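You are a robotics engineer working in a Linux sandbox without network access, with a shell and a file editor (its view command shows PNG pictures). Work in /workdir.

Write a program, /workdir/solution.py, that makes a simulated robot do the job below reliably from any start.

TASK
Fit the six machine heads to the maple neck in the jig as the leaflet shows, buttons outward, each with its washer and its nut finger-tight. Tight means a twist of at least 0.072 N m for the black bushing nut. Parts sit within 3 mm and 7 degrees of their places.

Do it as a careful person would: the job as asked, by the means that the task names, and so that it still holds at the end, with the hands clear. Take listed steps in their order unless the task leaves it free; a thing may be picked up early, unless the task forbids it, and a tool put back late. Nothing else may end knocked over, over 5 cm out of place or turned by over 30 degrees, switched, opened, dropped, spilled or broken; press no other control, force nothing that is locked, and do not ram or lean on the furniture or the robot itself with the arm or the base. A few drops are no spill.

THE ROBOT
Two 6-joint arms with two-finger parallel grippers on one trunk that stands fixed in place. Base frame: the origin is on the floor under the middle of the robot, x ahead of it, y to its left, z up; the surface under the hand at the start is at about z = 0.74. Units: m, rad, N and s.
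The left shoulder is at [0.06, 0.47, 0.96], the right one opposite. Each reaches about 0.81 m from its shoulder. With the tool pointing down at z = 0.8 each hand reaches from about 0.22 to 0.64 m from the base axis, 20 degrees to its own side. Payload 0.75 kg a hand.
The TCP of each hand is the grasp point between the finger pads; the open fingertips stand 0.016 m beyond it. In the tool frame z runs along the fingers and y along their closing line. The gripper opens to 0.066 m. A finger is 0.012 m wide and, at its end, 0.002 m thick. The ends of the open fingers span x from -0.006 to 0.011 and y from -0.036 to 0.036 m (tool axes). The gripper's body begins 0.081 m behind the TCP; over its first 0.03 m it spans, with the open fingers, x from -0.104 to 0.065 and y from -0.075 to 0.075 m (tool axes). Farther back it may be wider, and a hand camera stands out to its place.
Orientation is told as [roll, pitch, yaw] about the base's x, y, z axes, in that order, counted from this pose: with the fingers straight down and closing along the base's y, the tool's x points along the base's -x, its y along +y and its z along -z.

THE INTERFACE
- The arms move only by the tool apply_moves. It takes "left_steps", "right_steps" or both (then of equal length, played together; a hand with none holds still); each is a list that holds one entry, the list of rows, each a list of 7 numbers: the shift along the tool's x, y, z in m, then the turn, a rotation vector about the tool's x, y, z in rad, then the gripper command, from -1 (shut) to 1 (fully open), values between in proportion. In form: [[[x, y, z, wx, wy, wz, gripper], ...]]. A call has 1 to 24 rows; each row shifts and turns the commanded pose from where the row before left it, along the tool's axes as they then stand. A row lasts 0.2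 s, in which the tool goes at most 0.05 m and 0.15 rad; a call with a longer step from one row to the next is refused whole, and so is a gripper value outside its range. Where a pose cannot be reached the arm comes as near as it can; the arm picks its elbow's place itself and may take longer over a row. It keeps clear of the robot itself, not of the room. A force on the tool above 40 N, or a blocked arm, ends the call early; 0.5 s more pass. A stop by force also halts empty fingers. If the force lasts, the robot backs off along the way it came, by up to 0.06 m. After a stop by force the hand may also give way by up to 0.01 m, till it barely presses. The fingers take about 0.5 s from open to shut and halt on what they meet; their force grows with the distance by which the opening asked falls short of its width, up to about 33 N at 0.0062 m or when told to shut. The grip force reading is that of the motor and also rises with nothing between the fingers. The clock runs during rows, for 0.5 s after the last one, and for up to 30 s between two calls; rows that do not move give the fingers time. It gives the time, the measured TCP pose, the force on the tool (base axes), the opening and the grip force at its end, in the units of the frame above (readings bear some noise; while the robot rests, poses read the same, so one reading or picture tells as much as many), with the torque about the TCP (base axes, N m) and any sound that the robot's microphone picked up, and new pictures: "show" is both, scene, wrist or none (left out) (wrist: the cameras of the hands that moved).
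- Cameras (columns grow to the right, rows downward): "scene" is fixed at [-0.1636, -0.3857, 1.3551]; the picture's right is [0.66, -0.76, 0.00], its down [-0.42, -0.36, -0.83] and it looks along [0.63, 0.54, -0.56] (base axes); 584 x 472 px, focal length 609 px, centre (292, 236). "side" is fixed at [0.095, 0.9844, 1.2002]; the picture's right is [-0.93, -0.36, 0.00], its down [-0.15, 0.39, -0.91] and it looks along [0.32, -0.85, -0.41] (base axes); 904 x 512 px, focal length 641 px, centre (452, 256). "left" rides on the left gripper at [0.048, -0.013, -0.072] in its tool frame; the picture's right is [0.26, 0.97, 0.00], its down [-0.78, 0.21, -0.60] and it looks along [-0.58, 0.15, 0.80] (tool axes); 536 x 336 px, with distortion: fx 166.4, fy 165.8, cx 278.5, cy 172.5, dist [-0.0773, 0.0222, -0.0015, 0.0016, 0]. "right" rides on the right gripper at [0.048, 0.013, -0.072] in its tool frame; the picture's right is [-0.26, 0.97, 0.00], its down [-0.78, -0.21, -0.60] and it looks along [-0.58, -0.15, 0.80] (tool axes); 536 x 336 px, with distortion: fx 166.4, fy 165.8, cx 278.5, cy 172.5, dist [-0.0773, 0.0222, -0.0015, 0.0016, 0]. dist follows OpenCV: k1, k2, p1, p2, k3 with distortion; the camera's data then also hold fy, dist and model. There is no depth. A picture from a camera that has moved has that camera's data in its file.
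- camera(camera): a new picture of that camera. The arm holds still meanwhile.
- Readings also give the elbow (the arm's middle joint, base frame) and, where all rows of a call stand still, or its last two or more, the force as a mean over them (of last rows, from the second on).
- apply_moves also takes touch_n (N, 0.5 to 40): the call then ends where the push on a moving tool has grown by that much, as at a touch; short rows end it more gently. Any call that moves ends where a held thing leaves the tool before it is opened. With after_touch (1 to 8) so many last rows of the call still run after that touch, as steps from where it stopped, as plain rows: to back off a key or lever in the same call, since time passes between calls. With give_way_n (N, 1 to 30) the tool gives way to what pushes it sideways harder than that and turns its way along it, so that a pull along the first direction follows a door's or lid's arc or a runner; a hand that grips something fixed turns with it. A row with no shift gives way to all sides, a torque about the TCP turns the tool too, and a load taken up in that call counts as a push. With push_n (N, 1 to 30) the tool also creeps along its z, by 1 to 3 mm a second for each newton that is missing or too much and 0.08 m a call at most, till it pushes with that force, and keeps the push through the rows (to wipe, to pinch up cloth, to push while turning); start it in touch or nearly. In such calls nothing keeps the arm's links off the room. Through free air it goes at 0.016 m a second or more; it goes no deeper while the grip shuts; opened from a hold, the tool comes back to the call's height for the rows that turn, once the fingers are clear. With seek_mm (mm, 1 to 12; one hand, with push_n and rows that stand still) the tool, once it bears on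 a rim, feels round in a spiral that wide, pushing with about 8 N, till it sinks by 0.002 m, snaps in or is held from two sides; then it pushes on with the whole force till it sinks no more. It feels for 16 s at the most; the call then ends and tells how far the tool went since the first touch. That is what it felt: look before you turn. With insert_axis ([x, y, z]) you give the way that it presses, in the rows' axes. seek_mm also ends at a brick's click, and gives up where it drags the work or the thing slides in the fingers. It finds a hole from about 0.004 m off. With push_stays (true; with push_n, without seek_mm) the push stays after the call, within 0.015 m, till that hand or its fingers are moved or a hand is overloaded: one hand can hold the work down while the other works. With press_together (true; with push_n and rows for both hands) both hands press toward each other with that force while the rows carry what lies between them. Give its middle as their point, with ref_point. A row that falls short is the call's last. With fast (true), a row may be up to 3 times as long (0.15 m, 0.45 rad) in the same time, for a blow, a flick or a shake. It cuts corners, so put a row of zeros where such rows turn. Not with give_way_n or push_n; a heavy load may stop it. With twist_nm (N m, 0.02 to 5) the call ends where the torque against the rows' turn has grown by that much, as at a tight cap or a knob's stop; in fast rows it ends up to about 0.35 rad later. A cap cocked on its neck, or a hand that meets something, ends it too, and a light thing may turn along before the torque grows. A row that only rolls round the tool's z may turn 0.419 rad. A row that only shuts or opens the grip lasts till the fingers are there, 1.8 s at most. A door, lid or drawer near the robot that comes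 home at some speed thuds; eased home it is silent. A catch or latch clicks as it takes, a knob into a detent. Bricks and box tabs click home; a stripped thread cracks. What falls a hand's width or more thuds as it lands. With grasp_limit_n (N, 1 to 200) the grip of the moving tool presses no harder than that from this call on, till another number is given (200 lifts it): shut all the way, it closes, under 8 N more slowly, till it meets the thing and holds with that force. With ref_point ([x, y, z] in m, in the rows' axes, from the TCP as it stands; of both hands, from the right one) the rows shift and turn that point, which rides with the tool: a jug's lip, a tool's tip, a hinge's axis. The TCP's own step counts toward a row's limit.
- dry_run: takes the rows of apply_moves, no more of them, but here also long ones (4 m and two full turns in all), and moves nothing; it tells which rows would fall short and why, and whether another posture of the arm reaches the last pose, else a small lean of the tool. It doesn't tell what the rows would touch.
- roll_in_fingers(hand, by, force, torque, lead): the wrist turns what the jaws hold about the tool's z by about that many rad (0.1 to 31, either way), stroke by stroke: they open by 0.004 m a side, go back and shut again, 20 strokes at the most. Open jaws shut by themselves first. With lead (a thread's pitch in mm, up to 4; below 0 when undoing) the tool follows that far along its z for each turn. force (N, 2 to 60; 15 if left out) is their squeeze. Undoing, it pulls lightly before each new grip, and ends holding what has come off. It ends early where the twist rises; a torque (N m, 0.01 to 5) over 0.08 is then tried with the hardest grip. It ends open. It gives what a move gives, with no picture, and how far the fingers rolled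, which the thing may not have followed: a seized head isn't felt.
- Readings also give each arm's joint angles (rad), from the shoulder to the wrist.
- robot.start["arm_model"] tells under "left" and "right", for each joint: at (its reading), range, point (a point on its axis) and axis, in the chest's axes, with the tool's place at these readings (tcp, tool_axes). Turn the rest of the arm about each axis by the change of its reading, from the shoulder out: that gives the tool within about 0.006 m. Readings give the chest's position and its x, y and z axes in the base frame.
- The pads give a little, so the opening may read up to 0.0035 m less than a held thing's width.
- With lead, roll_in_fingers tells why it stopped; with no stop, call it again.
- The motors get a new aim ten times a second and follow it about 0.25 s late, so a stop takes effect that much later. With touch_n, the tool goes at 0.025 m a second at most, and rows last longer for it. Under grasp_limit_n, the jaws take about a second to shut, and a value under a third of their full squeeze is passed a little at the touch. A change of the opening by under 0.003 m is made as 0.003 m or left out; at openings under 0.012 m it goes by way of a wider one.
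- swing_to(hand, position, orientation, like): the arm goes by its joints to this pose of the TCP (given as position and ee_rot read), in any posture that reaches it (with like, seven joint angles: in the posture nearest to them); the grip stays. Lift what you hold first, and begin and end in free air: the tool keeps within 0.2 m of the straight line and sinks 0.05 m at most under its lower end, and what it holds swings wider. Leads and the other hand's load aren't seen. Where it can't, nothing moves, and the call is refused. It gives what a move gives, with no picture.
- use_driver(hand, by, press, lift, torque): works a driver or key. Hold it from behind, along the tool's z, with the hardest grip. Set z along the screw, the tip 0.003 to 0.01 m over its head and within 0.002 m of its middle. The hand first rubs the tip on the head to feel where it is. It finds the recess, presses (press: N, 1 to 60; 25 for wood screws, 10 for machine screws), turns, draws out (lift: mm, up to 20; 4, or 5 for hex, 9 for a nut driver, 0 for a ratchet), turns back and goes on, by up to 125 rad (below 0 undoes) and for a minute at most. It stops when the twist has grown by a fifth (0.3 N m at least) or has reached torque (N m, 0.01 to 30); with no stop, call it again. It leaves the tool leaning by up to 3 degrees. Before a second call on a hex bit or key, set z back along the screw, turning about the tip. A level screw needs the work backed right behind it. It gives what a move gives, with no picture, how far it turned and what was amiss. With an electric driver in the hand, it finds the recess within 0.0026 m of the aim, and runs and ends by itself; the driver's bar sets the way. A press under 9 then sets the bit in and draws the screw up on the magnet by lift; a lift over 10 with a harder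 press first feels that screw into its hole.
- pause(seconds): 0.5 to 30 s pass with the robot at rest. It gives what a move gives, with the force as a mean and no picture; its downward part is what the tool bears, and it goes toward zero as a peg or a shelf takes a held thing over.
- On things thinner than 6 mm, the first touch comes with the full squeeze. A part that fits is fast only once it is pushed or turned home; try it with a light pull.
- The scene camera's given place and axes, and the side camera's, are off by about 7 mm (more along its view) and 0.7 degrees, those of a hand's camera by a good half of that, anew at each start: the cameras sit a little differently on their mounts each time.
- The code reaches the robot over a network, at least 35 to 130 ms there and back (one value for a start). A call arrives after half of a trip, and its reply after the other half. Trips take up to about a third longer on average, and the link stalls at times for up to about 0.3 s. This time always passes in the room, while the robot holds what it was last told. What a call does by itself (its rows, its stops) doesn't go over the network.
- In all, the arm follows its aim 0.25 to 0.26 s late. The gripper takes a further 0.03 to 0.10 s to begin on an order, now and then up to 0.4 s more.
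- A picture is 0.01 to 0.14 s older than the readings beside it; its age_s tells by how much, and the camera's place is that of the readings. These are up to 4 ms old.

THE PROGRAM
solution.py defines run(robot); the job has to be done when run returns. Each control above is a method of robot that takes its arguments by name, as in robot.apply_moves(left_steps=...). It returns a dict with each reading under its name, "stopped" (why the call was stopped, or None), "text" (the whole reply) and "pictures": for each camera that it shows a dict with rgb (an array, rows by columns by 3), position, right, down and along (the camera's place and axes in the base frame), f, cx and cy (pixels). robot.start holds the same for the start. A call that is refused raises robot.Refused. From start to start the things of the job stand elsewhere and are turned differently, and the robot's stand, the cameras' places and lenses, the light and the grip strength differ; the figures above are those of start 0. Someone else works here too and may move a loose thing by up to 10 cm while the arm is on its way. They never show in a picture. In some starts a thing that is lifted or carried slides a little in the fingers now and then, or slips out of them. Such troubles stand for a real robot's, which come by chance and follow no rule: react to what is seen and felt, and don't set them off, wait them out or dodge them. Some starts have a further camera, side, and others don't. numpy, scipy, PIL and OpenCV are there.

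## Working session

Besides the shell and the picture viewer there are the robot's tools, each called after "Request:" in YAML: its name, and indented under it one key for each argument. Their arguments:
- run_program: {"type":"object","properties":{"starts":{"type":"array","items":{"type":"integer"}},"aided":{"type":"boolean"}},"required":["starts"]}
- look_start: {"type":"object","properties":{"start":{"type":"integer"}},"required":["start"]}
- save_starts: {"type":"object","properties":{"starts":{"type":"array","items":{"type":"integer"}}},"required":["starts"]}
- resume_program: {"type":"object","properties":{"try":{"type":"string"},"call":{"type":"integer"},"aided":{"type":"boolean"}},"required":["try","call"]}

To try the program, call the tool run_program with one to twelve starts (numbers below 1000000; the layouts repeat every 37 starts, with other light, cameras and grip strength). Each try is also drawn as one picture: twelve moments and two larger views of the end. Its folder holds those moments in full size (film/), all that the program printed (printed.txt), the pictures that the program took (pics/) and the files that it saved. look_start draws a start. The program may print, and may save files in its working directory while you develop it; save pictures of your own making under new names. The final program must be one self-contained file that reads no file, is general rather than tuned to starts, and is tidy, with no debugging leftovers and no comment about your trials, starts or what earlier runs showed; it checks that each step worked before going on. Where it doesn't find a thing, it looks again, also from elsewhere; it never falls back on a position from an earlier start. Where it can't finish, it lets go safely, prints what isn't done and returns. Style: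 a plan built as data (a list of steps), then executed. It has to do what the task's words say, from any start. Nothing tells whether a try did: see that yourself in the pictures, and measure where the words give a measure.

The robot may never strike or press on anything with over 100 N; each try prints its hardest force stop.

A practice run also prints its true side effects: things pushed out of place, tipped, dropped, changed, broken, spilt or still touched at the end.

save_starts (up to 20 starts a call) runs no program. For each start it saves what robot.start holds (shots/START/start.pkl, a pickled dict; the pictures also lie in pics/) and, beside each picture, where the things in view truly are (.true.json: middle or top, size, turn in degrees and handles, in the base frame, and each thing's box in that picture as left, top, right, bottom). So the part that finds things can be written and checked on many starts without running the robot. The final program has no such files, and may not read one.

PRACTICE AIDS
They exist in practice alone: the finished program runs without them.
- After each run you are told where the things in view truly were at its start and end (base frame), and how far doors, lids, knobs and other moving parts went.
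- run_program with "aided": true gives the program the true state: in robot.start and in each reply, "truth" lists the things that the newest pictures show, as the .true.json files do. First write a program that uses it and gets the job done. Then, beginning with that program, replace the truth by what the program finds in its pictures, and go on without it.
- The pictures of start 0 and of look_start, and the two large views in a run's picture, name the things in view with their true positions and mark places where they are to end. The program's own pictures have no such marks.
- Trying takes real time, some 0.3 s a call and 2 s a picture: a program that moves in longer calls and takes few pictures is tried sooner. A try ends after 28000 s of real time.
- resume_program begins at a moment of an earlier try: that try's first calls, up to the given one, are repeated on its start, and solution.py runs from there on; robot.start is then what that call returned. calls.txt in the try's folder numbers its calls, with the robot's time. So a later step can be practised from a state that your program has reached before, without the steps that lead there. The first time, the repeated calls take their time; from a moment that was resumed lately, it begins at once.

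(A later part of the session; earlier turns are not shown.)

```bash
cd /workdir && cat src/h_neck.py src/i_posts.py src/j_run.py exp.py
```

```text
    # The neck is too heavy for an outstretched arm, so one end of it always stays propped.

    def find_neck(self, views):
        """Tells whether the views show the neck: on the bench, with its heel on the rest, or on the machine heads."""
        def guesses():
            for height in (0.0, POST_TOP, 0.02, 0.04) if self.neck else (0.0,):
                score, pose = spot_neck(views, np.arange(-0.12, 0.33, 2 * MM), np.arange(-0.4, 0.4, 2 * MM), height)
                tip, prop = apply(pose, [[0, NECK_TIP, 0], [0, (REST_FRONT - pose[1, 3]) / pose[1, 1], 0]])
                if score > 0.5:
                    yield lying(tip, prop * [1, 1, 0] + REST_TOP * (abs(prop[0]) < 0.045) * UP, NECK_TIP)
                if not height and len(self.fitted) >= len(POSTS):
                    yield NECK_HOME

        for guess in guesses():
            neck = fit_neck(views, guess, np.r_[5 * MM, 5 * MM, (2 if guess[2, 3] < 0.01 else 6) * MM, 0.005, 0.02, 0.05])
            log('neck', mm(guess[:3, 3]), mm(untwist(neck.pose)), round(neck.quality, 2))
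            if neck.quality > 0.65:
                self.neck = neck
                return True
        return False

    def neck_is_down(self):
        return self.neck is not None and np.linalg.norm(self.neck.place - NECK_HOME[:3, 3]) < 4 * MM

    def look_for_neck(self):
        places = [apply(self.neck.pose, [-0.02, 0.03, 0])] * bool(self.neck) + [np.array([0.1, y, 0]) for y in (0.05, -0.08, 0.18)]
        if not any(self.find_neck([self.look_at(place, 0.22, arm=self.arms[0] if place[1] > 0 else None)]) for place in places):
            raise Setback("the neck is not in sight")

    def grasp_neck(self, arm, hold):
        arm.opening = FULL_OPENING
        view = self.snap(arm, shifted(self.neck.pose @ hold, 0.045 * UP))
        seen = fit_part([view], self.neck, np.r_[5 * MM, 5 * MM, 2 * MM, 0.002, 0.002, 0.01], (8, 6, 4, 3, 2), axes=self.neck.pose[:3, :3], trace=neck_outlines)
        log('hover', mm(untwist(inverse(self.neck.pose @ frame(hold[:3, 3])) @ seen.pose @ frame(hold[:3, 3]))), round(seen.quality, 2))
        if seen.quality < 0.5:
            raise Setback("the neck is not where it was")
        self.neck.pose = shifted(self.neck.pose, (seen.pose @ hold - self.neck.pose @ hold)[:3, 3] * [1, 1, 0.5])
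        goal = self.neck.pose @ hold
        for height in (25 * MM, 8 * MM):
            arm.move(shifted(goal, height * UP), stride=0.005)
        arm.move(goal, stride=0.002, free=False)
        width = arm.grip(0.0, force=200)
        log('gripped', mm(width), mm(arm.pose[:3, 3] - goal[:3, 3]))
        if not 0.036 < width < 0.06:
            self.release_neck(arm)
            raise Setback("the fingers missed the neck")

    def carry_neck(self, arm, hold, pose, prop, stride=0.008, free=True):
        self.trail.append((arm.pose, arm.load))
        arm.load = borne(hold[1, 3], prop)
        stopped = arm.move(pose @ hold, stride=stride, free=free)
        log('  carried', mm(arm.pose[:3, 3] - (pose @ hold)[:3, 3]), mm(rotvec(arm.pose[:3, :3] @ (pose @ hold)[:3, :3].T)), np.round(arm.efforts(), 1), round(np.linalg.norm(arm.reply['left_ft_force'])), mm(arm.width), stopped)
        if stopped or np.linalg.norm((arm.pose - pose @ hold)[:3, 3]) > 0.014 or arm.width < 0.036:
            raise Setback("the neck did not follow")

    def take_neck_back(self):
        """Go back the way that the neck has come, unless the posts are in its holes, and let it go."""
        arm, self.doubts, self.neck.quality = self.arms[0], 1, 0.0
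        threaded = apart(self.neck.place, NECK_HOME[:3, 3]) < 6 * MM and self.neck.place[2] < POST_TOP - 6 * MM
        for pose, load in self.trail[::-1]:
            if arm.width > 0.036 and not threaded:
                arm.move(pose, stride=0.008)
                arm.load = load
        self.release_neck(arm)

    def release_neck(self, arm):
        arm.load, self.trail = 0.0, []
        arm.move(arm.pose)
        arm.grip(FULL_OPENING)
        self.rise(arm, 0.1)

    def move_neck(self, course_of, spots, pitches):
        arm = self.arms[0]
        hold = best_hold(arm, self.ground(self.neck), spots, pitches, course_of(self.neck.pose))
        self.grasp_neck(arm, hold)
        for pose, prop, _ in course_of(self.neck.pose)[1:]:
            self.carry_neck(arm, hold, pose, prop)
        self.neck.pose = pose
        self.release_neck(arm)

    def uncover_heads(self):
        """Where the neck has come to lie on the machine heads without going down over them, lay it beside the plate."""
        if self.neck and not self.neck.quality:
            self.look_for_neck()
        if self.neck_is_down():
            self.doubts = 0
        elif self.neck and self.neck.place[0] < 0.08 and self.neck.place[2] > 0.012:
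            self.move_neck(aside_course, *HEADSTOCK_HOLDS)
            self.doubts = 1

    def heel_rests(self):
        self.look_for_neck()
        return abs(apply(self.neck.pose, [0, REST_BACK - self.neck.place[1], 0])[0]) < 0.025

    def rest_heel(self):
        if not self.neck_is_down() and not self.heel_rests():
            self.move_neck(heel_course, (0.44, 0.48, 0.52), np.arange(0, 41, 8))
            if not self.heel_rests():
                raise Setback("the heel is not on the rest")

    def watch_headstock(self, hold, first):
        """Find the carried neck with the other hand's camera; gives the `hold` on it, rolled but little from the `first`."""
        arm, eye = self.arms
        view, guess = eye.look(), arm.pose @ inverse(hold)
        spread = np.r_[8 * MM, 8 * MM, 8 * MM, 0.01, 0.03, 0.03]
        best = Part(NECK, guess)
        for x, y in itertools.product((0, -4 * MM, 4 * MM, -9 * MM, 9 * MM), repeat=2):
            seen = fit_part([view], Part(NECK, shifted(guess, [x, y, 0])), spread, (5, 4, 3, 2, 1.5), trace=functools.partial(neck_outlines, reach=0.15))
            best = max(best, seen, key=lambda part: part.quality)
            if best.quality > 0.75:
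                break
        log('  seen', mm(untwist(best.pose)), 'expected', mm(best.place - guess[:3, 3]), round(best.quality, 2), tru(eye, 'neck', best.place))
        if best.quality < 0.45:
            raise Setback("the headstock is not in sight")
        self.neck, hold = best, inverse(best.pose) @ arm.pose
        roll = rotvec(hold[:3, :3] @ first[:3, :3].T)[1]
        return frame(axes=rot_y(np.clip(roll, -2 * DEG, 2 * DEG) - roll)) @ hold

    def lower_neck(self):
        """Lift the headstock over the posts and thread it down, while the other hand's camera watches."""
        arm, eye = self.arms
        if self.neck_is_down():
            return
        self.grasp_neck(arm, best_hold(arm, self.ground(self.neck), *HEADSTOCK_HOLDS, headstock_course(self.neck.pose)))
        self.trail.append((arm.pose, 0.0))
        hold = first = inverse(self.neck.pose) @ arm.pose
        eye.opening = 4 * MM
        self.travel(eye, self.vantage(eye, np.array([0.01, 0.0, 0.075]), 0.18, -0.5, aside=0.15), height=0.15, yields=False)
        for pose, prop, _ in headstock_course(self.neck.pose)[1:]:
            self.carry_neck(arm, hold, pose, prop)
            if abs(pose[0, 3]) < 0.01:
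                hold = self.watch_headstock(hold, first)
        for height in (0.07, 0.066, 0.066, 0.056, 0.05, 0.04, 0.03, 0.021):
            pose = lying([0, 0, height], [apply(self.neck.pose, [0, REST_BACK, 0])[0], REST_BACK, REST_TOP])
            self.carry_neck(arm, hold, pose, REST_BACK, stride=0.003, free=height > POST_TOP)
            if height > POST_TOP:
                arm.settle(pose @ hold, across=0.6 * MM, turn=0.5 * DEG, tries=4)
            for radius in (1.5 * MM, 2.5 * MM, None):
                hold = self.watch_headstock(hold, first)
                if height > POST_TOP or self.neck.place[2] < max(height, REST_TOP) + 4.5 * MM:
                    break
                if radius is None:
                    raise Setback("the posts do not enter the holes")
                log('  shake', height)
                arm.move(*[shifted(pose @ hold, radius * along(t) - 2 * MM * UP) for t in np.linspace(0, 4 * np.pi, 20)], pose @ hold, free=False)
        self.neck = Part(NECK, NECK_HOME, 1.0)
        self.release_neck(arm)

    def align_neck(self):
        """See that the neck lies down on the heads, and nudge its heel to the middle of the rest."""
        arm = self.arms[0]
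        for _ in range(4):
            views = [self.look_at([0, y, WASHER_SEAT], 0.19) for y in (0.0, 0.22, 0.45)]
            neck = fit_neck(views, NECK_HOME, np.r_[4 * MM, 4 * MM, 3 * MM, 0.005, 0.01, 0.03])
            middle = apply(neck.pose, [0, 0.24, 0])
            log('aligned?', mm(untwist(neck.pose)), mm(middle), round(neck.quality, 2), tru(views[-1].arm, 'neck', middle))
            self.neck, straight = neck, lying(neck.place, [0, REST_BACK, REST_TOP])
            if neck.quality < 0.6 or not self.neck_is_down():
                neck.quality = 0.0
                raise Setback("the neck does not lie on the machine heads")
            if abs(middle[0]) < 1.5 * MM:
                self.neck = Part(NECK, NECK_HOME, 1.0)
                return
            hold = best_hold(arm, self.ground(neck), (0.4, 0.44, 0.48), np.arange(0, 41, 8), [(neck.pose, 0.0, False), (straight, 0.0, False)])
            self.grasp_neck(arm, hold)
            goal = shifted(arm.pose, ((straight - neck.pose) @ hold)[:3, 3] * [1, 0, 0])
            arm.move(goal, stride=0.002)
            arm.settle(goal, across=1.0 * MM, height=3 * MM, turn=2 * DEG, tries=5)
            self.release_neck(arm)
        raise Setback("the heel does not stay in the middle of the rest")

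    # Washers and nuts.

    def post_costs(self, kind, index, height):
        """For each arm, the cost of each tilt and heading of the hand with a part `height` up the post."""
        ground = self.ground(*[self.fitted.get((each.name, index)) for each in (HEAD, WASHER, NUT)])
        return {arm: grip_costs(arm, kind, POSTS[index] + height * UP, ground) for arm in self.arms}

    def slip_over(self, pose):
        """Pass the held ring over the post at `pose` and centre it there, clear above the threaded sleeve."""
        arm = self.hand[0]
        if self.carried()[0, 3] < -0.06:
            kerb = self.holding_at(shifted(pose, [KERB_X - pose[0, 3], 0, 0.03]))
            self.travel(arm, kerb, height=self.headroom(kerb))
        self.insist(self.bring(shifted(pose, (POST_TOP + 17 * MM) * UP)))
        for _ in range(3):
            arm.swoop(self.holding_at(pose, POST_TOP - MM), 8 * MM, 3.5 * MM)
            log('  over', mm((self.carried() - pose)[:3, 3]), np.round(arm.efforts(), 1), tru(arm, self.hand[1].kind.name, self.carried()[:3, 3]))
            arm.settle(self.holding_at(pose, ROUND_POST), across=0.45 * MM, turn=1.0 * DEG, tries=6)
            log('  centred', mm((self.carried() - pose)[:3, 3]), np.round(arm.efforts(), 1), mm(arm.width), tru(arm, self.hand[1].kind.name, self.carried()[:3, 3]))
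            self.check_grip()
            if self.carried()[2, 3] < POST_TOP - 2 * MM:
                return
            arm.move(self.holding_at(pose, POST_TOP + 16 * MM), stride=0.004)
            self.insist(arm.look())
        raise Setback("the post does not go through the hole")

    def seen_on_post(self, view, kind, index, height, doubt=0.3 * MM):
        """The part as the view shows it about `height` up the post."""
        shaft = [prism(ring(4.5), height / MM + kind.height / MM, 47.5) + POSTS[index], prism(ring(3.0), 47.5, 59) + POSTS[index]]
        spread = np.r_[0.7 * MM, 0.7 * MM, doubt, 0.02, 0.02, 0.3]
        tries = [fit_part([view], Part(kind, frame(POSTS[index] + height * UP, rot_z(yaw))), spread, (2, 1.5, 1), hidden_by=shaft * (kind is WASHER))
                 for yaw in ((0.0, 0.35, 0.7) if kind is NUT else (0.0,))]
        part = max(tries, key=lambda part: part.quality)
        log('  on post', kind.name, mm(part.place - POSTS[index]), round(part.yaw / DEG), round(part.quality, 2), tru(view.arm, kind.name, part.place))
        return part

    def press_washer(self, index):
        """Work a washer that hangs on the sleeve's shoulder down with the half-shut fingers; gives the arm and how low they came."""
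        turn = self.count("press", index)
        costs = {arm: costs + (turn > 1) * 0.8 * np.abs(wrap(HEADINGS - 2.0 * turn)) for arm, costs in self.post_costs(NUT, index, TURNING_HEIGHT).items()}
        arm = min(self.arms, key=lambda arm: costs[arm].min())
        i, j = np.unravel_index(costs[arm].argmin(), costs[arm].shape)
        pose = grip_pose(WASHER, POSTS[index] + NUT_SEAT * UP, HEADINGS[j], TILTS[i])
        arm.opening = 12.5 * MM
        self.travel(arm, shifted(pose, 0.026 * UP), height=0.07)
        arm.swoop(shifted(pose, 7 * MM * UP), 9 * MM, 2 * MM)
        self.touch_down(arm, pose, arm.pose[2, 3] - pose[2, 3])
        for radius in (1.5 * MM, 2.5 * MM):
            if arm.pose[2, 3] > pose[2, 3] + 1.8 * MM:
                arm.stir(shifted(pose, (arm.pose - pose)[2, 3] * UP), POSTS[index] + THREAD_START * UP, spiral(radius, 2), PUSH)
                self.touch_down(arm, pose, arm.pose[2, 3] - pose[2, 3])
        rise = (arm.pose - pose)[2, 3]
        log('  pressed', round(TILTS[i] / DEG), round(HEADINGS[j] / DEG), mm((arm.pose - pose)[:3, 3]), np.round(arm.efforts(), 1), tru(arm, 'washer', pose[:3, 3]))
        arm.move(shifted(pose, 0.012 * UP), stride=0.003, free=False)
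        arm.opening = GRIPS[WASHER.name].opening
        self.rise(arm, 0.075)
        return arm, rise

    def fit_washer(self, index):
        def lies_flat(view, quality):
            return self.seen_on_post(view, WASHER, index, WASHER_SEAT + 0.5 * MM).quality > quality

        seat = frame(POSTS[index] + WASHER_SEAT * UP)
        if (WASHER.name, index) not in self.fitted:
            axes = self.fetch(WASHER, seat, self.post_costs(WASHER, index, ROUND_POST - 3 * MM))
            arm = self.hand[0]
            self.slip_over(frame(POSTS[index], axes))
            self.fitted[WASHER.name, index] = self.let_go(seat)
            self.rise(arm, 0.075)
            if lies_flat(arm.look(), 0.7):
                return
        arm, rise = self.press_washer(index)
        if lies_flat(arm.look(), 0.7 if rise > 2.2 * MM else 0.5):
            return
        if rise > 2.2 * MM:
            raise Setback("the washer hangs on the sleeve")
        if not any(lies_flat(self.look_at(seat[:3, 3], 0.13, swing), 0.5) for swing in (-0.7, 0.7)):
            del self.fitted[WASHER.name, index]
            self.look_round(seat[:3, 3])
            raise Setback("the washer is not on its post")

    def start_nut(self, index):
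        """Set a nut on the sleeve and give it its first turn, bearing down."""
        if (NUT.name, index) in self.fitted:
            return
        poses = self.post_costs(NUT, index, THREAD_START - 2 * MM)
        strokes = {arm: np.array([stroke_costs(costs, steps) + 6 / steps for steps in START_STEPS]) for arm, costs in poses.items()}
        axes = self.fetch(NUT, frame(POSTS[index] + NUT_SEAT * UP), {arm: costs.min(0) for arm, costs in strokes.items()})
        arm, first = self.hand[0], frame(POSTS[index], axes)
        hand = self.holding_at(first)
        stroke = START_STEPS[strokes[arm][:, tilt_index(hand), np.abs(wrap(HEADINGS - hand_heading(hand))).argmin()].argmin()] * HEADINGS[1]
        way = [first @ frame(axes=rot_z(-turn)) for turn in np.linspace(0, stroke, 2 + int(stroke / 0.08))]
        self.slip_over(first)
        arm.grip(0.0, force=TIGHTENING_GRIP)
        where = lambda: (mm((self.carried() - first)[:3, 3]), np.round(arm.efforts(), 1), mm(arm.width), tru(arm, 'nut', self.carried()[:3, 3]))
        arm.swoop(self.holding_at(first, THREAD_START + MM), 6 * MM, 1.5 * MM)
        log('  down', *where())
        arm.stir(self.holding_at(first, THREAD_START), POSTS[index] + THREAD_START * UP, spiral(1.3 * MM, 2)[::-1], TOUCH)
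        log('  stirred', *where())
        arm.move(*[self.holding_at(pose, THREAD_START) for pose in way], free=False, force=PUSH)
        log('  turned', round(stroke / DEG), *where())
        self.fitted[NUT.name, index] = self.let_go(shifted(way[-1], (THREAD_START - stroke * LEAD) * UP))

    def tighten_nut(self, index):
        """Turn the nut down stroke by stroke, until the fingers begin to ride over its corners."""
        post, nut, step = POSTS[index] + TURNING_HEIGHT * UP, self.fitted[NUT.name, index], HEADINGS[1]
        price, arm, steps, i, j = cheapest([(costs.min(), arm, steps, *np.unravel_index(costs.argmin(), costs.shape))
                                            for arm, poses in self.post_costs(NUT, index, TURNING_HEIGHT).items()
                                            for steps in STROKE_STEPS for costs in [stroke_costs(poses, steps) + 16 / steps]])
        log('strokes', round(price, 1), arm.side, steps * 7.5, round(TILTS[i] / DEG), round(HEADINGS[j] / DEG))
        if price == np.inf:
            raise Setback("the nut is out of reach")

        def at(turn):
            return grip_pose(NUT, post, HEADINGS[j] - turn, TILTS[i])

        def sweep(start, end):
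            return [at(turn) for turn in np.linspace(start, end, 2 + int(abs(end - start) / 0.099))[1:]]

        arm.opening = NUT_OPENING
        self.travel(arm, shifted(at(0.0), 0.025 * UP), height=0.068)
        arm.move(at(0.0), stride=0.004)
        here, stops = 0.0, 0
        for _ in range(int(8 * 2 * np.pi / (steps * step))):
            start = (HEADINGS[j] - nut.yaw + step) % NUT.period - step
            start = max(0.0, start) if start < (steps - 2) * step else 0.0
            arm.move(*sweep(here, start), free=False)
            miss = mm((arm.pose - at(start))[:3, 3])
            arm.settle(at(start), across=1.5 * MM, height=1.5 * MM, turn=2 * DEG, tries=4)
            miss2 = mm((arm.pose - at(start))[:3, 3])
            widths, here = [arm.grip(0.0, force=TIGHTENING_GRIP)], start
            free_run = start + (nut.place[2] - NUT_SEAT - 0.55 * MM) / LEAD * (not stops)
            ends = np.linspace(start, steps * step, 1 + max(1, round(steps - start / step)))[1:]
            for end in ends[(ends > free_run) | (ends == ends[-1])]:
                arm.move(*sweep(here, end), free=False, force=TOUCH * (nut.place[2] > NUT_SEAT + 2.5 * MM))
                widths, here = widths + [arm.width], end
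                if widths[-1] > min(widths) + 0.55 * MM:
                    break
            log(f'  {(THREAD_START - nut.place[2]) * 1000:.2f}', round(start / DEG), round(here / DEG), miss, miss2, mm((arm.pose - at(here))[:3, 3]), mm(widths)[:1], mm(widths)[1:][-4:], arm.reply[arm.side + '_torque'][2], arm.reply['stopped'] or '', tru(arm, 'nut', post))
            arm.grip(NUT_OPENING)
            ride = widths[-1] - min(widths)
            stops = (stops + 1) * (ride > 0.55 * MM and 12 * MM < min(widths) < 13.7 * MM)
            turned = here - start - bool(stops) * ride / NUT.radius
            nut.pose = nut.pose @ frame(-turned * LEAD * UP, rot_z(-turned))
            tight = stops > (nut.place[2] > NUT_SEAT + MM)
            if tight or max(widths) < 10 * MM:
                break
            if widths[0] > 14.9 * MM:
                post[2] = min(post[2] + 0.7 * MM, TURNING_HEIGHT + 2 * MM)
        self.rise(arm, 0.075)
        view = arm.look()
        low, high = (self.seen_on_post(view, NUT, index, height, 0.7 * MM) for height in (NUT_SEAT + 0.4 * MM, THREAD_START))
        if high.quality > max(0.6, low.quality + 0.15):
            nut.pose, tight = high.pose, False
        elif max(widths) < 10 * MM and low.quality < 0.5:
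            del self.fitted[NUT.name, index]
            self.look_round(post)
        if not tight:
            raise Setback("the nut is not tight on its washer")


# ------------------------------------------------------------------------------------------------ the plan

Step = namedtuple("Step", "stage what action arguments", defaults=((),))
PLACES = range(len(POSTS))
PLAN = [Step("jig", "find the jig", Job.find_jig),
        Step("jig", "calibrate the arms on the jig", Job.calibrate),
        Step("parts", "find the parts", Job.survey),
        Step("room", "make room round the jig", Job.make_room),
        Step("neck", "keep the neck off the plate", Job.uncover_heads),
        *[Step("neck", f"seat machine head {k + 1}", Job.seat_head, (k,)) for k in PLACES],
        Step("neck", "refine the calibration", Job.recalibrate),
        Step("neck", "lay the heel on its rest", Job.rest_heel),
        Step("neck", "lower the neck over the posts", Job.lower_neck),
        Step("neck", "align the neck", Job.align_neck),
        *[Step(f"washer {k + 1}", f"fit washer {k + 1}", Job.fit_washer, (k,)) for k in PLACES],
        *[Step(f"nut {k + 1}", f"{verb} nut {k + 1}", action, (k,))
          for k in PLACES for verb, action in (("start", Job.start_nut), ("tighten", Job.tighten_nut))]]
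ATTEMPTS = 8


def attempt(job, what, action, *arguments):
    """Tells whether the action went through."""
    try:
        action(job, *arguments)
    except (Setback, job.robot.Refused) as trouble:
        print(f"{what}: {trouble}")
        return False
    return True


def carry_out(job, plan):
    """Go through the plan; after a setback, take it up again where that step's stage begins. Gives the steps left undone."""
    at, setbacks = 0, Counter()
    while at < len(plan):
        step = plan[at]
        if attempt(job, step.what, step.action, *step.arguments):
            at += 1
            continue
        setbacks[step.what] += 1
        if not any(attempt(job, "recover", Job.recover) for _ in range(3)) or setbacks[step.what] == ATTEMPTS:
            break
        at = [each.stage for each in plan].index(step.stage)
    return plan[at:]


def run(robot):
    job = Job(robot)
    undone = carry_out(job, PLAN)
    attempt(job, "stand clear", Job.stand_clear)
    print("Not done: " + ", ".join(step.what for step in undone) if undone else "All six machine heads are fitted.")
_run=run
class Enough(Exception):pass
def run(robot):
    global attempt,log
    at,plain,began=attempt,log,time.time()
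    mode=dict(partial=False)
    def log(*a):
        plain(*a)
        if time.time()-began>8400:raise RuntimeError('real time is up')
        if mode['partial'] and len(a)>8 and isinstance(a[0],str) and a[0].strip()[:1].isdigit() and float(a[0])>1.9:raise Enough()
    def attempt(job,what,*a):
        n=ROBOT[0].n
        if not what.startswith('seat') or len(job.fitted)<int(what[-1]):log('==',what,round(ROBOT[0].last['t']),'real',round(time.time()-began))
        pick=int(abs(robot.start['left_position'][0])*1e4)%3
        full=('12','23','13')[pick] if job.arms[0].base[0,3]<-.54 else ('15','26','34')[pick]
        mode['partial']=what.startswith('tighten') and what[-1] not in full
        try:ok=at(job,what,*a)
        except Enough:
            mode['partial']=False;arm=job.arms['right_steps' in ROBOT[0].kw];arm.grip(NUT_OPENING);job.rise(arm,0.075);view=arm.look();ok=True
            for h in (THREAD_START-2.3*MM,THREAD_START):job.seen_on_post(view,NUT,int(what[-1])-1,h,0.7*MM)
        mode['partial']=False
        if ROBOT[0].n>n:save_state(job,f'state{ROBOT[0].n}',quiet=True)
        return ok
    try:_run(record(robot))
    except Exception:traceback.print_exc(file=sys.stdout)
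    plain('cpu',round(time.process_time()))
    print(' '*2000+'.')
```

```bash
cd /workdir && cat src/d_parts.py; cat devtools.py
```

```text
# ------------------------------------------------------------------------------------------ the small parts

Piece = namedtuple("Piece", "corners tone hole", defaults=(None, False))
Kind = namedtuple("Kind", "name pieces period radius height")
SIGN = {"black": -1, "white": 1, "steel": 1, "maple": 1, "mirror": 0}


def prism(outline, *heights):
    return np.array([[x, y, z] for z in heights for x, y in outline]) * MM


def ring(radius, count=16):
    return [radius * along(angle)[:2] for angle in np.arange(count) * 2 * np.pi / count]


def rounded(x0, x1, half, radius):
    return [[(x0 + x1) / 2 + np.sign(x) * ((x1 - x0) / 2 - radius) + x, np.sign(y) * (half - radius) + y]
            for x, y in np.array(ring(radius, 12)) @ rot_z(15 * DEG)[:2, :2]]


def head_pieces(sunk=0.4, metal="steel"):
    return [Piece(prism(rounded(-10, 14, 10, 2.5), sunk, 11.8), "black"),
            Piece(prism(rounded(26.6, 42, 10.7, 7), 7.5, 9.9), "white"),
            Piece(prism([[14, -2], [14, 2], [27, -2], [27, 2]], 6.7, 10.7)),
            Piece(prism(ring(4.5), 12, 35.5), metal),
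            Piece(prism(ring(3.0), 35.5, 46.5))]


BUTTON = np.array([34.3, 0, 8.7]) * MM
HEAD = Kind("machine head", head_pieces(), 2 * np.pi, 17 * MM, 47 * MM)
HEAD_ON_PLATE, HEAD_IN_POCKET = (HEAD._replace(pieces=head_pieces(sunk, None)) for sunk in (0.4, 3.9))
EMPTY_POCKET = Kind("pocket", [Piece(prism([[x, y] for x in (-10.5, 14.5) for y in (-10.5, 10.5)], 4), "black")], np.pi, 16 * MM, 0.0)
WASHER = Kind("washer", [Piece(prism(ring(8.7, 30), 1.6), "mirror"), Piece(prism(ring(4.9, 20), 1.6), "mirror", True)], 0, 9 * MM, 2 * MM)
NUT = Kind("nut", [Piece(prism(ring(8.08, 6), 0, 7), "black")], np.pi / 3, 8.1 * MM, 7 * MM)
HINT_HEIGHTS = {HEAD.name: 8 * MM, WASHER.name: 1 * MM, NUT.name: 3.5 * MM}
RAIL_TOP, WASHER_SEAT = 8 * MM, 38 * MM
FLOORS = (0.0, RAIL_TOP, PLATE_TOP, WASHER_SEAT)


@dataclass(eq=False)
class Part:
    """A part's frame has its origin on its axis and underside; a head's x points to its button."""
    kind: Kind
    pose: np.ndarray
    quality: float = 0.0
    floor: float = 0.0              # the height of what it lies on

    @property
    def place(self):
        return self.pose[:3, 3]

    @property
    def yaw(self):
        return heading_of(self.pose[:, 0])

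    @property
    def leans(self):
        return self.pose[2, 2] < np.cos(15 * DEG)


def outlines(view, pieces, pose, hidden_by=()):
    """For each piece with a tone: the points of its visible silhouette, their pixels and the normals there."""
    corners = [apply(pose, piece.corners) for piece in pieces] + list(hidden_by)
    flat = [view.project(points) for points in corners]
    hulls = [cv2.convexHull(pixels.astype(np.float32), returnPoints=False).ravel() for pixels in flat]
    covers = [pixels[hull].astype(np.float32) for pixels, hull in zip(flat, hulls)]
    hollow = [piece.hole for piece in pieces] + [False] * len(hidden_by)
    for index, piece in enumerate(pieces):
        if piece.tone is None:
            continue
        hull = hulls[index]
        sides = flat[index][np.roll(hull, -1)] - flat[index][hull]
        ends = np.r_[0, np.cumsum(np.linalg.norm(sides, axis=1) + 1e-9)]
        spots = np.linspace(0, ends[-1], int(np.clip(ends[-1] / 2, 12, 60)), endpoint=False)
        side = np.searchsorted(ends, spots, "right") - 1
        share = ((spots - ends[side]) / np.diff(ends)[side])[:, None]
        points = piece.corners[hull][side] * (1 - share) + piece.corners[np.roll(hull, -1)][side] * share
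        normals = unit(np.c_[sides[side, 1], -sides[side, 0]] + 1e-12) * (-1 if piece.hole else 1)
        pixels, shown = view.project(apply(pose, points)), view.sees(apply(pose, points))
        for other, cover in enumerate(covers):
            if other != index and not hollow[other] and not (piece.hole and other < len(pieces)):
                shown &= np.array([cv2.pointPolygonTest(cover, pixel, True) for pixel in pixels.tolist()]) < -1.5
        if shown.any():
            yield piece.tone, points[shown], pixels[shown], normals[shown]


def contrast(tone, inside, outside):
    if not SIGN[tone]:
        return np.nan_to_num(np.linalg.norm((inside - outside) / (inside + outside + 1e-9), axis=-1))
    return np.nan_to_num(SIGN[tone] * (inside - outside) / (inside + outside + 1e-9))


def likeness(view, part, hidden_by):
    """How sharply the picture changes across the part's silhouette."""
    changes = [contrast(tone, *(sample(view.tones[tone], pixels + way * normals) for way in (-0.8, 0.8)))
               for tone, _, pixels, normals in outlines(view, part.kind.pieces, part.pose, hidden_by)]
    return np.mean([np.tanh(change / 0.07).mean() for change in changes] or [0.0])


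def seek(view, part, radius, yaws=(0.0,), hidden_by=()):
    """Slide and turn the part's silhouette over the picture; gives the best contrast and the pose for it."""
    steps = np.arange(-radius, radius + 1e-9, max(MM, radius / 12))
    shifts = np.array([[x, y, 0] for x in steps for y in steps if np.hypot(x, y) <= radius + 1e-9])
    slides = (view.project(part.place + shifts) - view.project(part.place))[:, None]
    best = (-1.0, part.pose)
    for yaw in yaws:
        pose, scores = frame(part.place, rot_z(yaw) @ part.pose[:3, :3]), []
        for tone, _, pixels, normals in outlines(view, part.kind.pieces, pose, hidden_by):
            inside, outside = (sample(view.tones[tone], pixels + way * normals + slides) for way in (-1.3, 1.8))
            scores.append(np.tanh(contrast(tone, inside, outside) / 0.2))
        if scores:
            score = np.hstack(scores).sum(1) / max(12, sum(each.shape[1] for each in scores))
            best = max(best, (score.max(), shifted(pose, shifts[score.argmax()])), key=lambda each: each[0])
    return best


ON_BENCH = np.r_[5 * MM, 5 * MM, 0.5 * MM, 0.002, 0.002, 0.2]
SURE = 0.75                 # the share of a silhouette that has to fit


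def fit_part(views, part, spread, spans=(3, 2, 1.5, 1), hidden_by=(), axes=np.eye(3), trace=outlines):
    """The part's pose from its silhouettes. `spread` is the doubt of each shift and turn along `axes`."""
    def posed(x):
        return frame(part.place + axes @ x[:3], rot(axes @ x[3:6]) @ part.pose[:3, :3])

    values, spread = np.zeros(6 + len(SIGN)), np.r_[spread, [0.25] * len(SIGN)]
    for span in spans:
        marks, expected = [], 0
        for view in views:
            for tone, points, pixels, normals in trace(view, part.kind.pieces, posed(values), hidden_by):
                found, inside, outside, sound = edges(view.tones[tone], pixels, normals, span, SIGN[tone])
                sound &= contrast(tone, inside, outside) > 0.07
                marks.append((view, points[sound], found[sound], normals[sound], 6 + list(SIGN).index(tone)))
                expected += len(points)
        if sum(len(mark[1]) for mark in marks) < 8:
            return Part(part.kind, part.pose, 0.0, part.floor)

        def misses(x):
            pose = posed(x)
            return np.concatenate([np.sum((view.project(apply(pose, points)) - found) * normals, 1) + x[bias]
                                   for view, points, found, normals, bias in marks])

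        values, _ = refine(misses, values, (0 * values, spread), max(0.5, span / 3), rounds=2)
    return Part(part.kind, posed(values), np.sum(np.abs(misses(values)) < 0.7) / max(expected, 14), part.floor)


def hints(view, xs, ys, keen):
    """Spots in the stretch of bench `xs` by `ys` that look like a nut, a washer or a head's button."""
    step, ys = xs[1] - xs[0], ys[np.abs(ys - view.pose[1, 3]) < 0.28]
    if len(ys) < 20:
        return
    grid = np.stack(np.meshgrid(xs, ys, [0.0], indexing="ij"), -1)[:, :, 0]
    rays = grid - view.pose[:3, 3]
    usable = (view.from_above(view.clear, xs, ys, 0.0) > 0) & (unit(rays)[..., 2] < -0.55) & (np.linalg.norm(rays, axis=-1) < 0.33)
    usable = cv2.erode((usable & (rays @ view.pose[:3, 2] > 0.02)).astype(np.uint8), np.ones((17, 17), np.uint8))

    def around(tone, height, radius):
        flat = cv2.GaussianBlur(view.from_above(view.tones[tone], xs, ys, height * MM), (0, 0), 0.7 * MM / step)
        return np.array([np.roll(flat, np.round(offset * MM / step).astype(int), (0, 1)) for offset in ring(radius, 12)])

    def standing_out(tone, inside, outside):
        return np.sort(contrast(tone, inside, outside), 0)[slice(4, 10) if keen else slice(2, 7)].mean(0)

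    metal, surround = around("steel", 1, 7), around("steel", 4, 13)
    wood = np.median(surround, 0) < 0.87
    colourless = contrast("steel", around("steel", 8, 4.5).mean(0), np.median(surround, 0)) > 0.06
    for kind, least, score in [(NUT, 0.2, standing_out("black", around("black", 3.5, 5.5), around("black", 3.5, 13))),
                               (WASHER, 0.06, standing_out("steel", metal, np.maximum(surround, around("steel", 1, 1)))),
                               (HEAD, 0.18, standing_out("white", around("white", 8, 4.5), around("white", 8, 15)) * colourless)]:
        score = score * usable * wood
        for i, j in np.argwhere((score > least) & (score == cv2.dilate(score, np.ones((13, 13), np.uint8)))):
            yield score[i, j], kind, np.array([xs[i], ys[j], 0.0])


def good_views(views, place, count=3):
    """The views that have `place` close by, from above and clear of the fingers."""
    def merit(view):
        ray = view.pose[:3, 3] - place
        return ray[2] / (ray @ ray)
    around = place + prism(ring(11, 6), 4)
    return sorted((view for view in views if view.sees(around).all() and merit(view) > 1.6), key=merit, reverse=True)[:count]


def sight_line(view, point, height):
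    """The places, one on each level that parts may lie on, over which the line of sight to `point` passes at `height`."""
    ray = view.pose[:3, 3] - point
    return [point + ray * (floor + height - point[2]) / ray[2] - height * UP for floor in FLOORS]


def confirm(views, part, spread):
    """Fit the part to all views; its quality is that in the two views that show it best, each allowed its own small error."""
    part = fit_part(views, part, spread)
    qualities = sorted(fit_part([view], part, np.r_[[MM] * 3, [0.02] * 3], (2, 1.5, 1)).quality for view in views)
    return Part(part.kind, part.pose, np.mean(qualities[-2:]), part.floor)


def best_of(guesses, spread, radius):
    """The best fit from the most promising `guesses`, each of which is a part with the views that show it."""
    sought = sorted(((*seek(views[0], part, radius), views, part) for views, part in guesses), key=lambda each: -each[0])
    parts = [confirm(views, Part(part.kind, pose, floor=part.floor), spread) for score, pose, views, part in sought[:1 + len(guesses) // 12] if score > 0.3]
    return max(parts, key=lambda part: part.quality, default=Part(WASHER, np.eye(4)))


def identify(views, kind, place):
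    """The part of this kind, standing upright, that best explains the hint at `place`."""
    if kind is HEAD:
        guesses = [frame(place - rot_z(yaw) @ (BUTTON * [1, 0, 0]), rot_z(yaw)) for yaw in np.arange(0, 360, 10) * DEG]
    else:
        guesses = [frame(place, rot_z(yaw)) for yaw in ((0.0, 0.35, 0.7) if kind is NUT else (0.0,))]
    return best_of([(views, Part(kind, pose, floor=place[2])) for pose in guesses], ON_BENCH * [1, 1, 3, 1, 1, 1], 4 * MM)


def leaning_washer(views, place):
    """The washer that best fits near `place` with its rim on the ground and its back against something."""
    def facing(pose):
        return [view for view in views if unit(view.pose[:3, 3] - place) @ pose[:3, 2] > 0.45]

    poses = [frame(place + 8.7 * MM * np.sin(angle) * UP, rot(angle * along(way))) for angle in np.radians([20, 35, 50, 65]) for way in np.arange(12) * np.pi / 6]
    guesses = [(facing(pose)[:3], Part(WASHER, pose, floor=place[2])) for pose in poses if len(facing(pose)) > 1]
    part = best_of(guesses, np.r_[4 * MM, 4 * MM, 1.5 * MM, 0.2, 0.2, 0.01], 6 * MM)
    grounded = abs(apply(part.pose, WASHER.pieces[0].corners * [1, 1, 0])[:, 2].min() - place[2]) < 2.5 * MM
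    return part if grounded and len(facing(part.pose)) > 1 else Part(WASHER, part.pose)


def find_parts(views, xs, ys, ground, keen):
    """All heads, washers and nuts that the views show in the stretch of bench `xs` by `ys`; a `keen` search follows fainter hints."""
    def untried(what, place, count=3):
        fresh = not any(what == other and np.linalg.norm(place - known) < 6 * MM for other, known in tried)
        tried.extend([(what, place)] * fresh)
        return good_views(views, place, count) if fresh else []

    tried, parts = [], []
    found = sorted(((*hint, view) for view in views for hint in hints(view, xs, ys, keen)), key=lambda hint: -hint[0])
    for _, kind, spot, view in found:
        for place in sight_line(view, spot + HINT_HEIGHTS[kind.name] * UP, HINT_HEIGHTS[kind.name]):
            if ground.bears(place) and (seen_by := untried(kind.name, place)):
                parts.append(identify(seen_by, kind, place))
    for _, kind, spot, view in found:
        for place in sight_line(view, spot + MM * UP, 6 * MM) if kind is WASHER else []:
            taken = any(part.quality > 0.9 and covers(part, place) for part in parts)
            if ground.props(place) and not taken and (seen_by := untried("leaning", place, 6)):
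                parts.append(leaning_washer(seen_by, place))
    return distinct(part for part in parts if part.quality > SURE)


def covers(part, place):
    spots = [(part.place, 0.8 * part.kind.radius)] + [(apply(part.pose, BUTTON), 8 * MM)] * (part.kind is HEAD)
    return any(np.hypot(*(place - spot)[:2]) < radius + 4 * MM for spot, radius in spots)


def distinct(parts):
    """The best of each group of sightings that lay claim to the same place."""
    kept = []
    for part in sorted(parts, key=lambda part: (part.kind is not HEAD, 0.05 * part.leans - part.quality)):
        if not any(covers(other, part.place) or other.kind is part.kind is HEAD and covers(other, apply(part.pose, BUTTON)) for other in kept):
            kept.append(part)
    return kept


def finger_blocks(view):
    return [apply(view.tips, finger_corners(view.width, side, 0.04)) for side in (-1, 1)]


def hand_heading(pose):
    return heading_of(np.cross(pose[:3, 1], UP))


def in_fingers(view, kind, held):
    """The part as the view shows it between the fingertips, where it may lie farther in or out than its pose `held`."""
    fingers, axes, pose = finger_blocks(view), rot_z(hand_heading(view.tips)), view.tips @ held
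    slides = np.arange(-1, 1.01, 1 / 16) * (4 * MM if kind is WASHER else 6 * MM)
    slid = max((shifted(pose, slide * axes[:, 0]) for slide in slides), key=lambda pose: likeness(view, Part(kind, pose), fingers))
    if kind is WASHER:
        return fit_part([view], Part(kind, slid), np.r_[MM, 0.3 * MM, 0.1 * MM, 0.02, 0.05, 0.01], (1.5, 1), fingers, axes)
    spread = np.r_[1.5 * MM, 0.15 * MM, 0.3 * MM, 0.02, 0.03, 0.03]
    near, far = (fit_part([view], Part(kind, start), spread, hidden_by=fingers, axes=axes) for start in (pose, slid))
    return far if far.quality > near.quality + 0.12 else near
from scipy.optimize import least_squares
import pickle, time, os, sys, traceback
np.set_printoptions(precision=1, suppress=True, linewidth=200)
class FakeRobot:
    def __init__(self, start): self.start = start
def mm(v): return np.round(np.asarray(v) * 1000, 1).tolist()
def dump_view(v): return dict(rgb=v.rgb.astype(np.uint8), focal=v.focal, centre=v.centre, dist=v.dist, side=v.arm.side, q=v.q, width=v.width, pose=v.pose, tips=v.tips)
def load_view(d, arms=None):
    v = View.__new__(View); v.__dict__.update(d); v.arm = arms[d['side']] if arms else None; return v
class Recorder:
    """wraps the robot, logs every call and reply"""
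    def __init__(self, robot):
        self._r, self.start, self.Refused, self.n, self.last = robot, robot.start, robot.Refused, 0, robot.start
        self._f = open('log.pkl', 'wb'); pickle.dump(('start', {}, dict(robot.start)), self._f)
    def __getattr__(self, name):
        def call(**kw):
            r = getattr(self._r, name)(**kw); self.n += 1; self.last = r; self.kw = kw; r['real'] = time.time()
            pickle.dump((name, kw, dict(r)), self._f); self._f.flush(); return r
        return call
def read_log(path):
    out = []
    with open(path + '/log.pkl', 'rb') as f:
        while True:
            try: out.append(pickle.load(f))
            except EOFError: return out
class Replay:
    class Refused(Exception): pass
    def __init__(self, path):
        self.log = read_log(path); self.last = self.start = self.log[0][2]; self.n = 0
    def __getattr__(self, name):
        def call(**kw):
            self.n += 1
            if self.n >= len(self.log): raise SystemExit('end of log')
            assert self.log[self.n][0] == name, (self.n, name)
            self.last = self.log[self.n][2]; return self.last
        return call
def things(reply):
    T = reply['truth']; return T['things'] if isinstance(T, dict) else T
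def dev_cell(robot, cal='/workdir/v/cal0.pkl'):
    c = Cell(robot)
    for a, (e, b) in zip(c.arms, pickle.load(open(cal, 'rb'))): a.errors, a.base = e, b
    return c
def true_of(c, T, word, near):
    t = min((t for t in T if word in t['name']), key=lambda t: np.hypot(*(np.array(t['centre'][:2]) - near)))
    return apply(c.arms[0].base, np.array(t['centre']) + [.0007, .0015, .0008]), t['yaw'] * DEG
ROBOT=[None]
def log(*a): print(f"[{getattr(ROBOT[0],'n',0)}]",*a)
def record(robot):
    if not isinstance(robot,Replay): robot=Recorder(robot)
    ROBOT[0]=robot; return robot
def save_state(job,name,quiet=False):
    d=dict(cal=[(a.errors,a.base,a.lead,a.opening) for a in job.arms],loose=[(p.kind.name,p.pose,p.floor) for p in job.loose],fitted={k:p.pose for k,p in job.fitted.items()},neck=job.neck and job.neck.pose,parked=[a.side for a in job.parked],model=job.robot.start['arm_model'],n=ROBOT[0].n)
    pickle.dump(d,open(name+".pkl","wb"));quiet or log("saved",name)
def load_state(robot,path):
    d=pickle.load(open(path,'rb'));robot.start.setdefault('arm_model',d['model']);job=Job(robot);K={k.name:k for k in(HEAD,WASHER,NUT)}
    for a,c in zip(job.arms,d['cal']):a.errors,a.base,a.lead,a.opening=c
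    job.loose=[Part(K[k],p,0,*f) for k,p,*f in d["loose"]];job.fitted={k:Part(K[k[0]],p) for k,p in d['fitted'].items()};job.neck=None if d['neck'] is None else Part(NECK,d['neck']);job.parked={a for a in job.arms if a.side in d['parked']}
    return job
def run_views(path,state):
    L=read_log(path);d=pickle.load(open(state,'rb'));R=FakeRobot(L[0][2]);R.start.setdefault('arm_model',d['model']);arms={};V={}
    for s,c in zip(('left','right'),d['cal']):
        a=Arm(R,s);a.errors,a.base=c[:2];arms[s]=a
    for n,(name,kw,r) in enumerate(L):
        if n and r.get('pictures') and 'left_position' in r:
            for s in r['pictures']:
                if s in arms: arms[s].read(r);V[n]=View(r['pictures'][s],arms[s])
    return V,L
def draw(view,parts,centre=None,half=40,scale=5,hidden_by=(),trace=None):
    c=view.project(parts[0].place if centre is None else centre).round().astype(int)
    pad=cv2.copyMakeBorder(view.rgb.astype(np.uint8),half*3,half*3,half*3,half*3,cv2.BORDER_CONSTANT);x0,y0=np.clip(c,-half,[536+half,336+half])+half*2
    im=cv2.resize(pad[y0:y0+2*half,x0:x0+2*half],None,fx=scale,fy=scale,interpolation=cv2.INTER_CUBIC)
    for part,col in zip(parts,[(255,0,0),(0,255,0),(0,0,255),(255,0,255),(0,255,255),(255,255,0)]*3):
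        for _,_,px,_ in (trace or outlines)(view,part.kind.pieces,part.pose,hidden_by):
            for p in px: cv2.circle(im,tuple(np.round((p-c+half+.5)*scale-.5).astype(int).tolist()),1,col,-1)
    return im
def tru(arm,word,near,r=None,off=(.0007,.0045,.0003)):
    r=r or arm.reply
    try:T=[t for t in things(r) if word in t['name']]
    except Exception: return None
    if not T:return None
    t=min(T,key=lambda t:np.linalg.norm(apply(arm.base,np.array(t['centre'])+off)-near))
    return mm(apply(arm.base,np.array(t['centre'])+off)),t['yaw'],t['tilt']

def dump_views(views):
    try:
        n=getattr(ROBOT[0],'n',0)
        if isinstance(ROBOT[0],Recorder): pickle.dump([dump_view(v) for v in views],open(f'views{n}.pkl','wb'))
    except Exception as e: print('dump',e)
```

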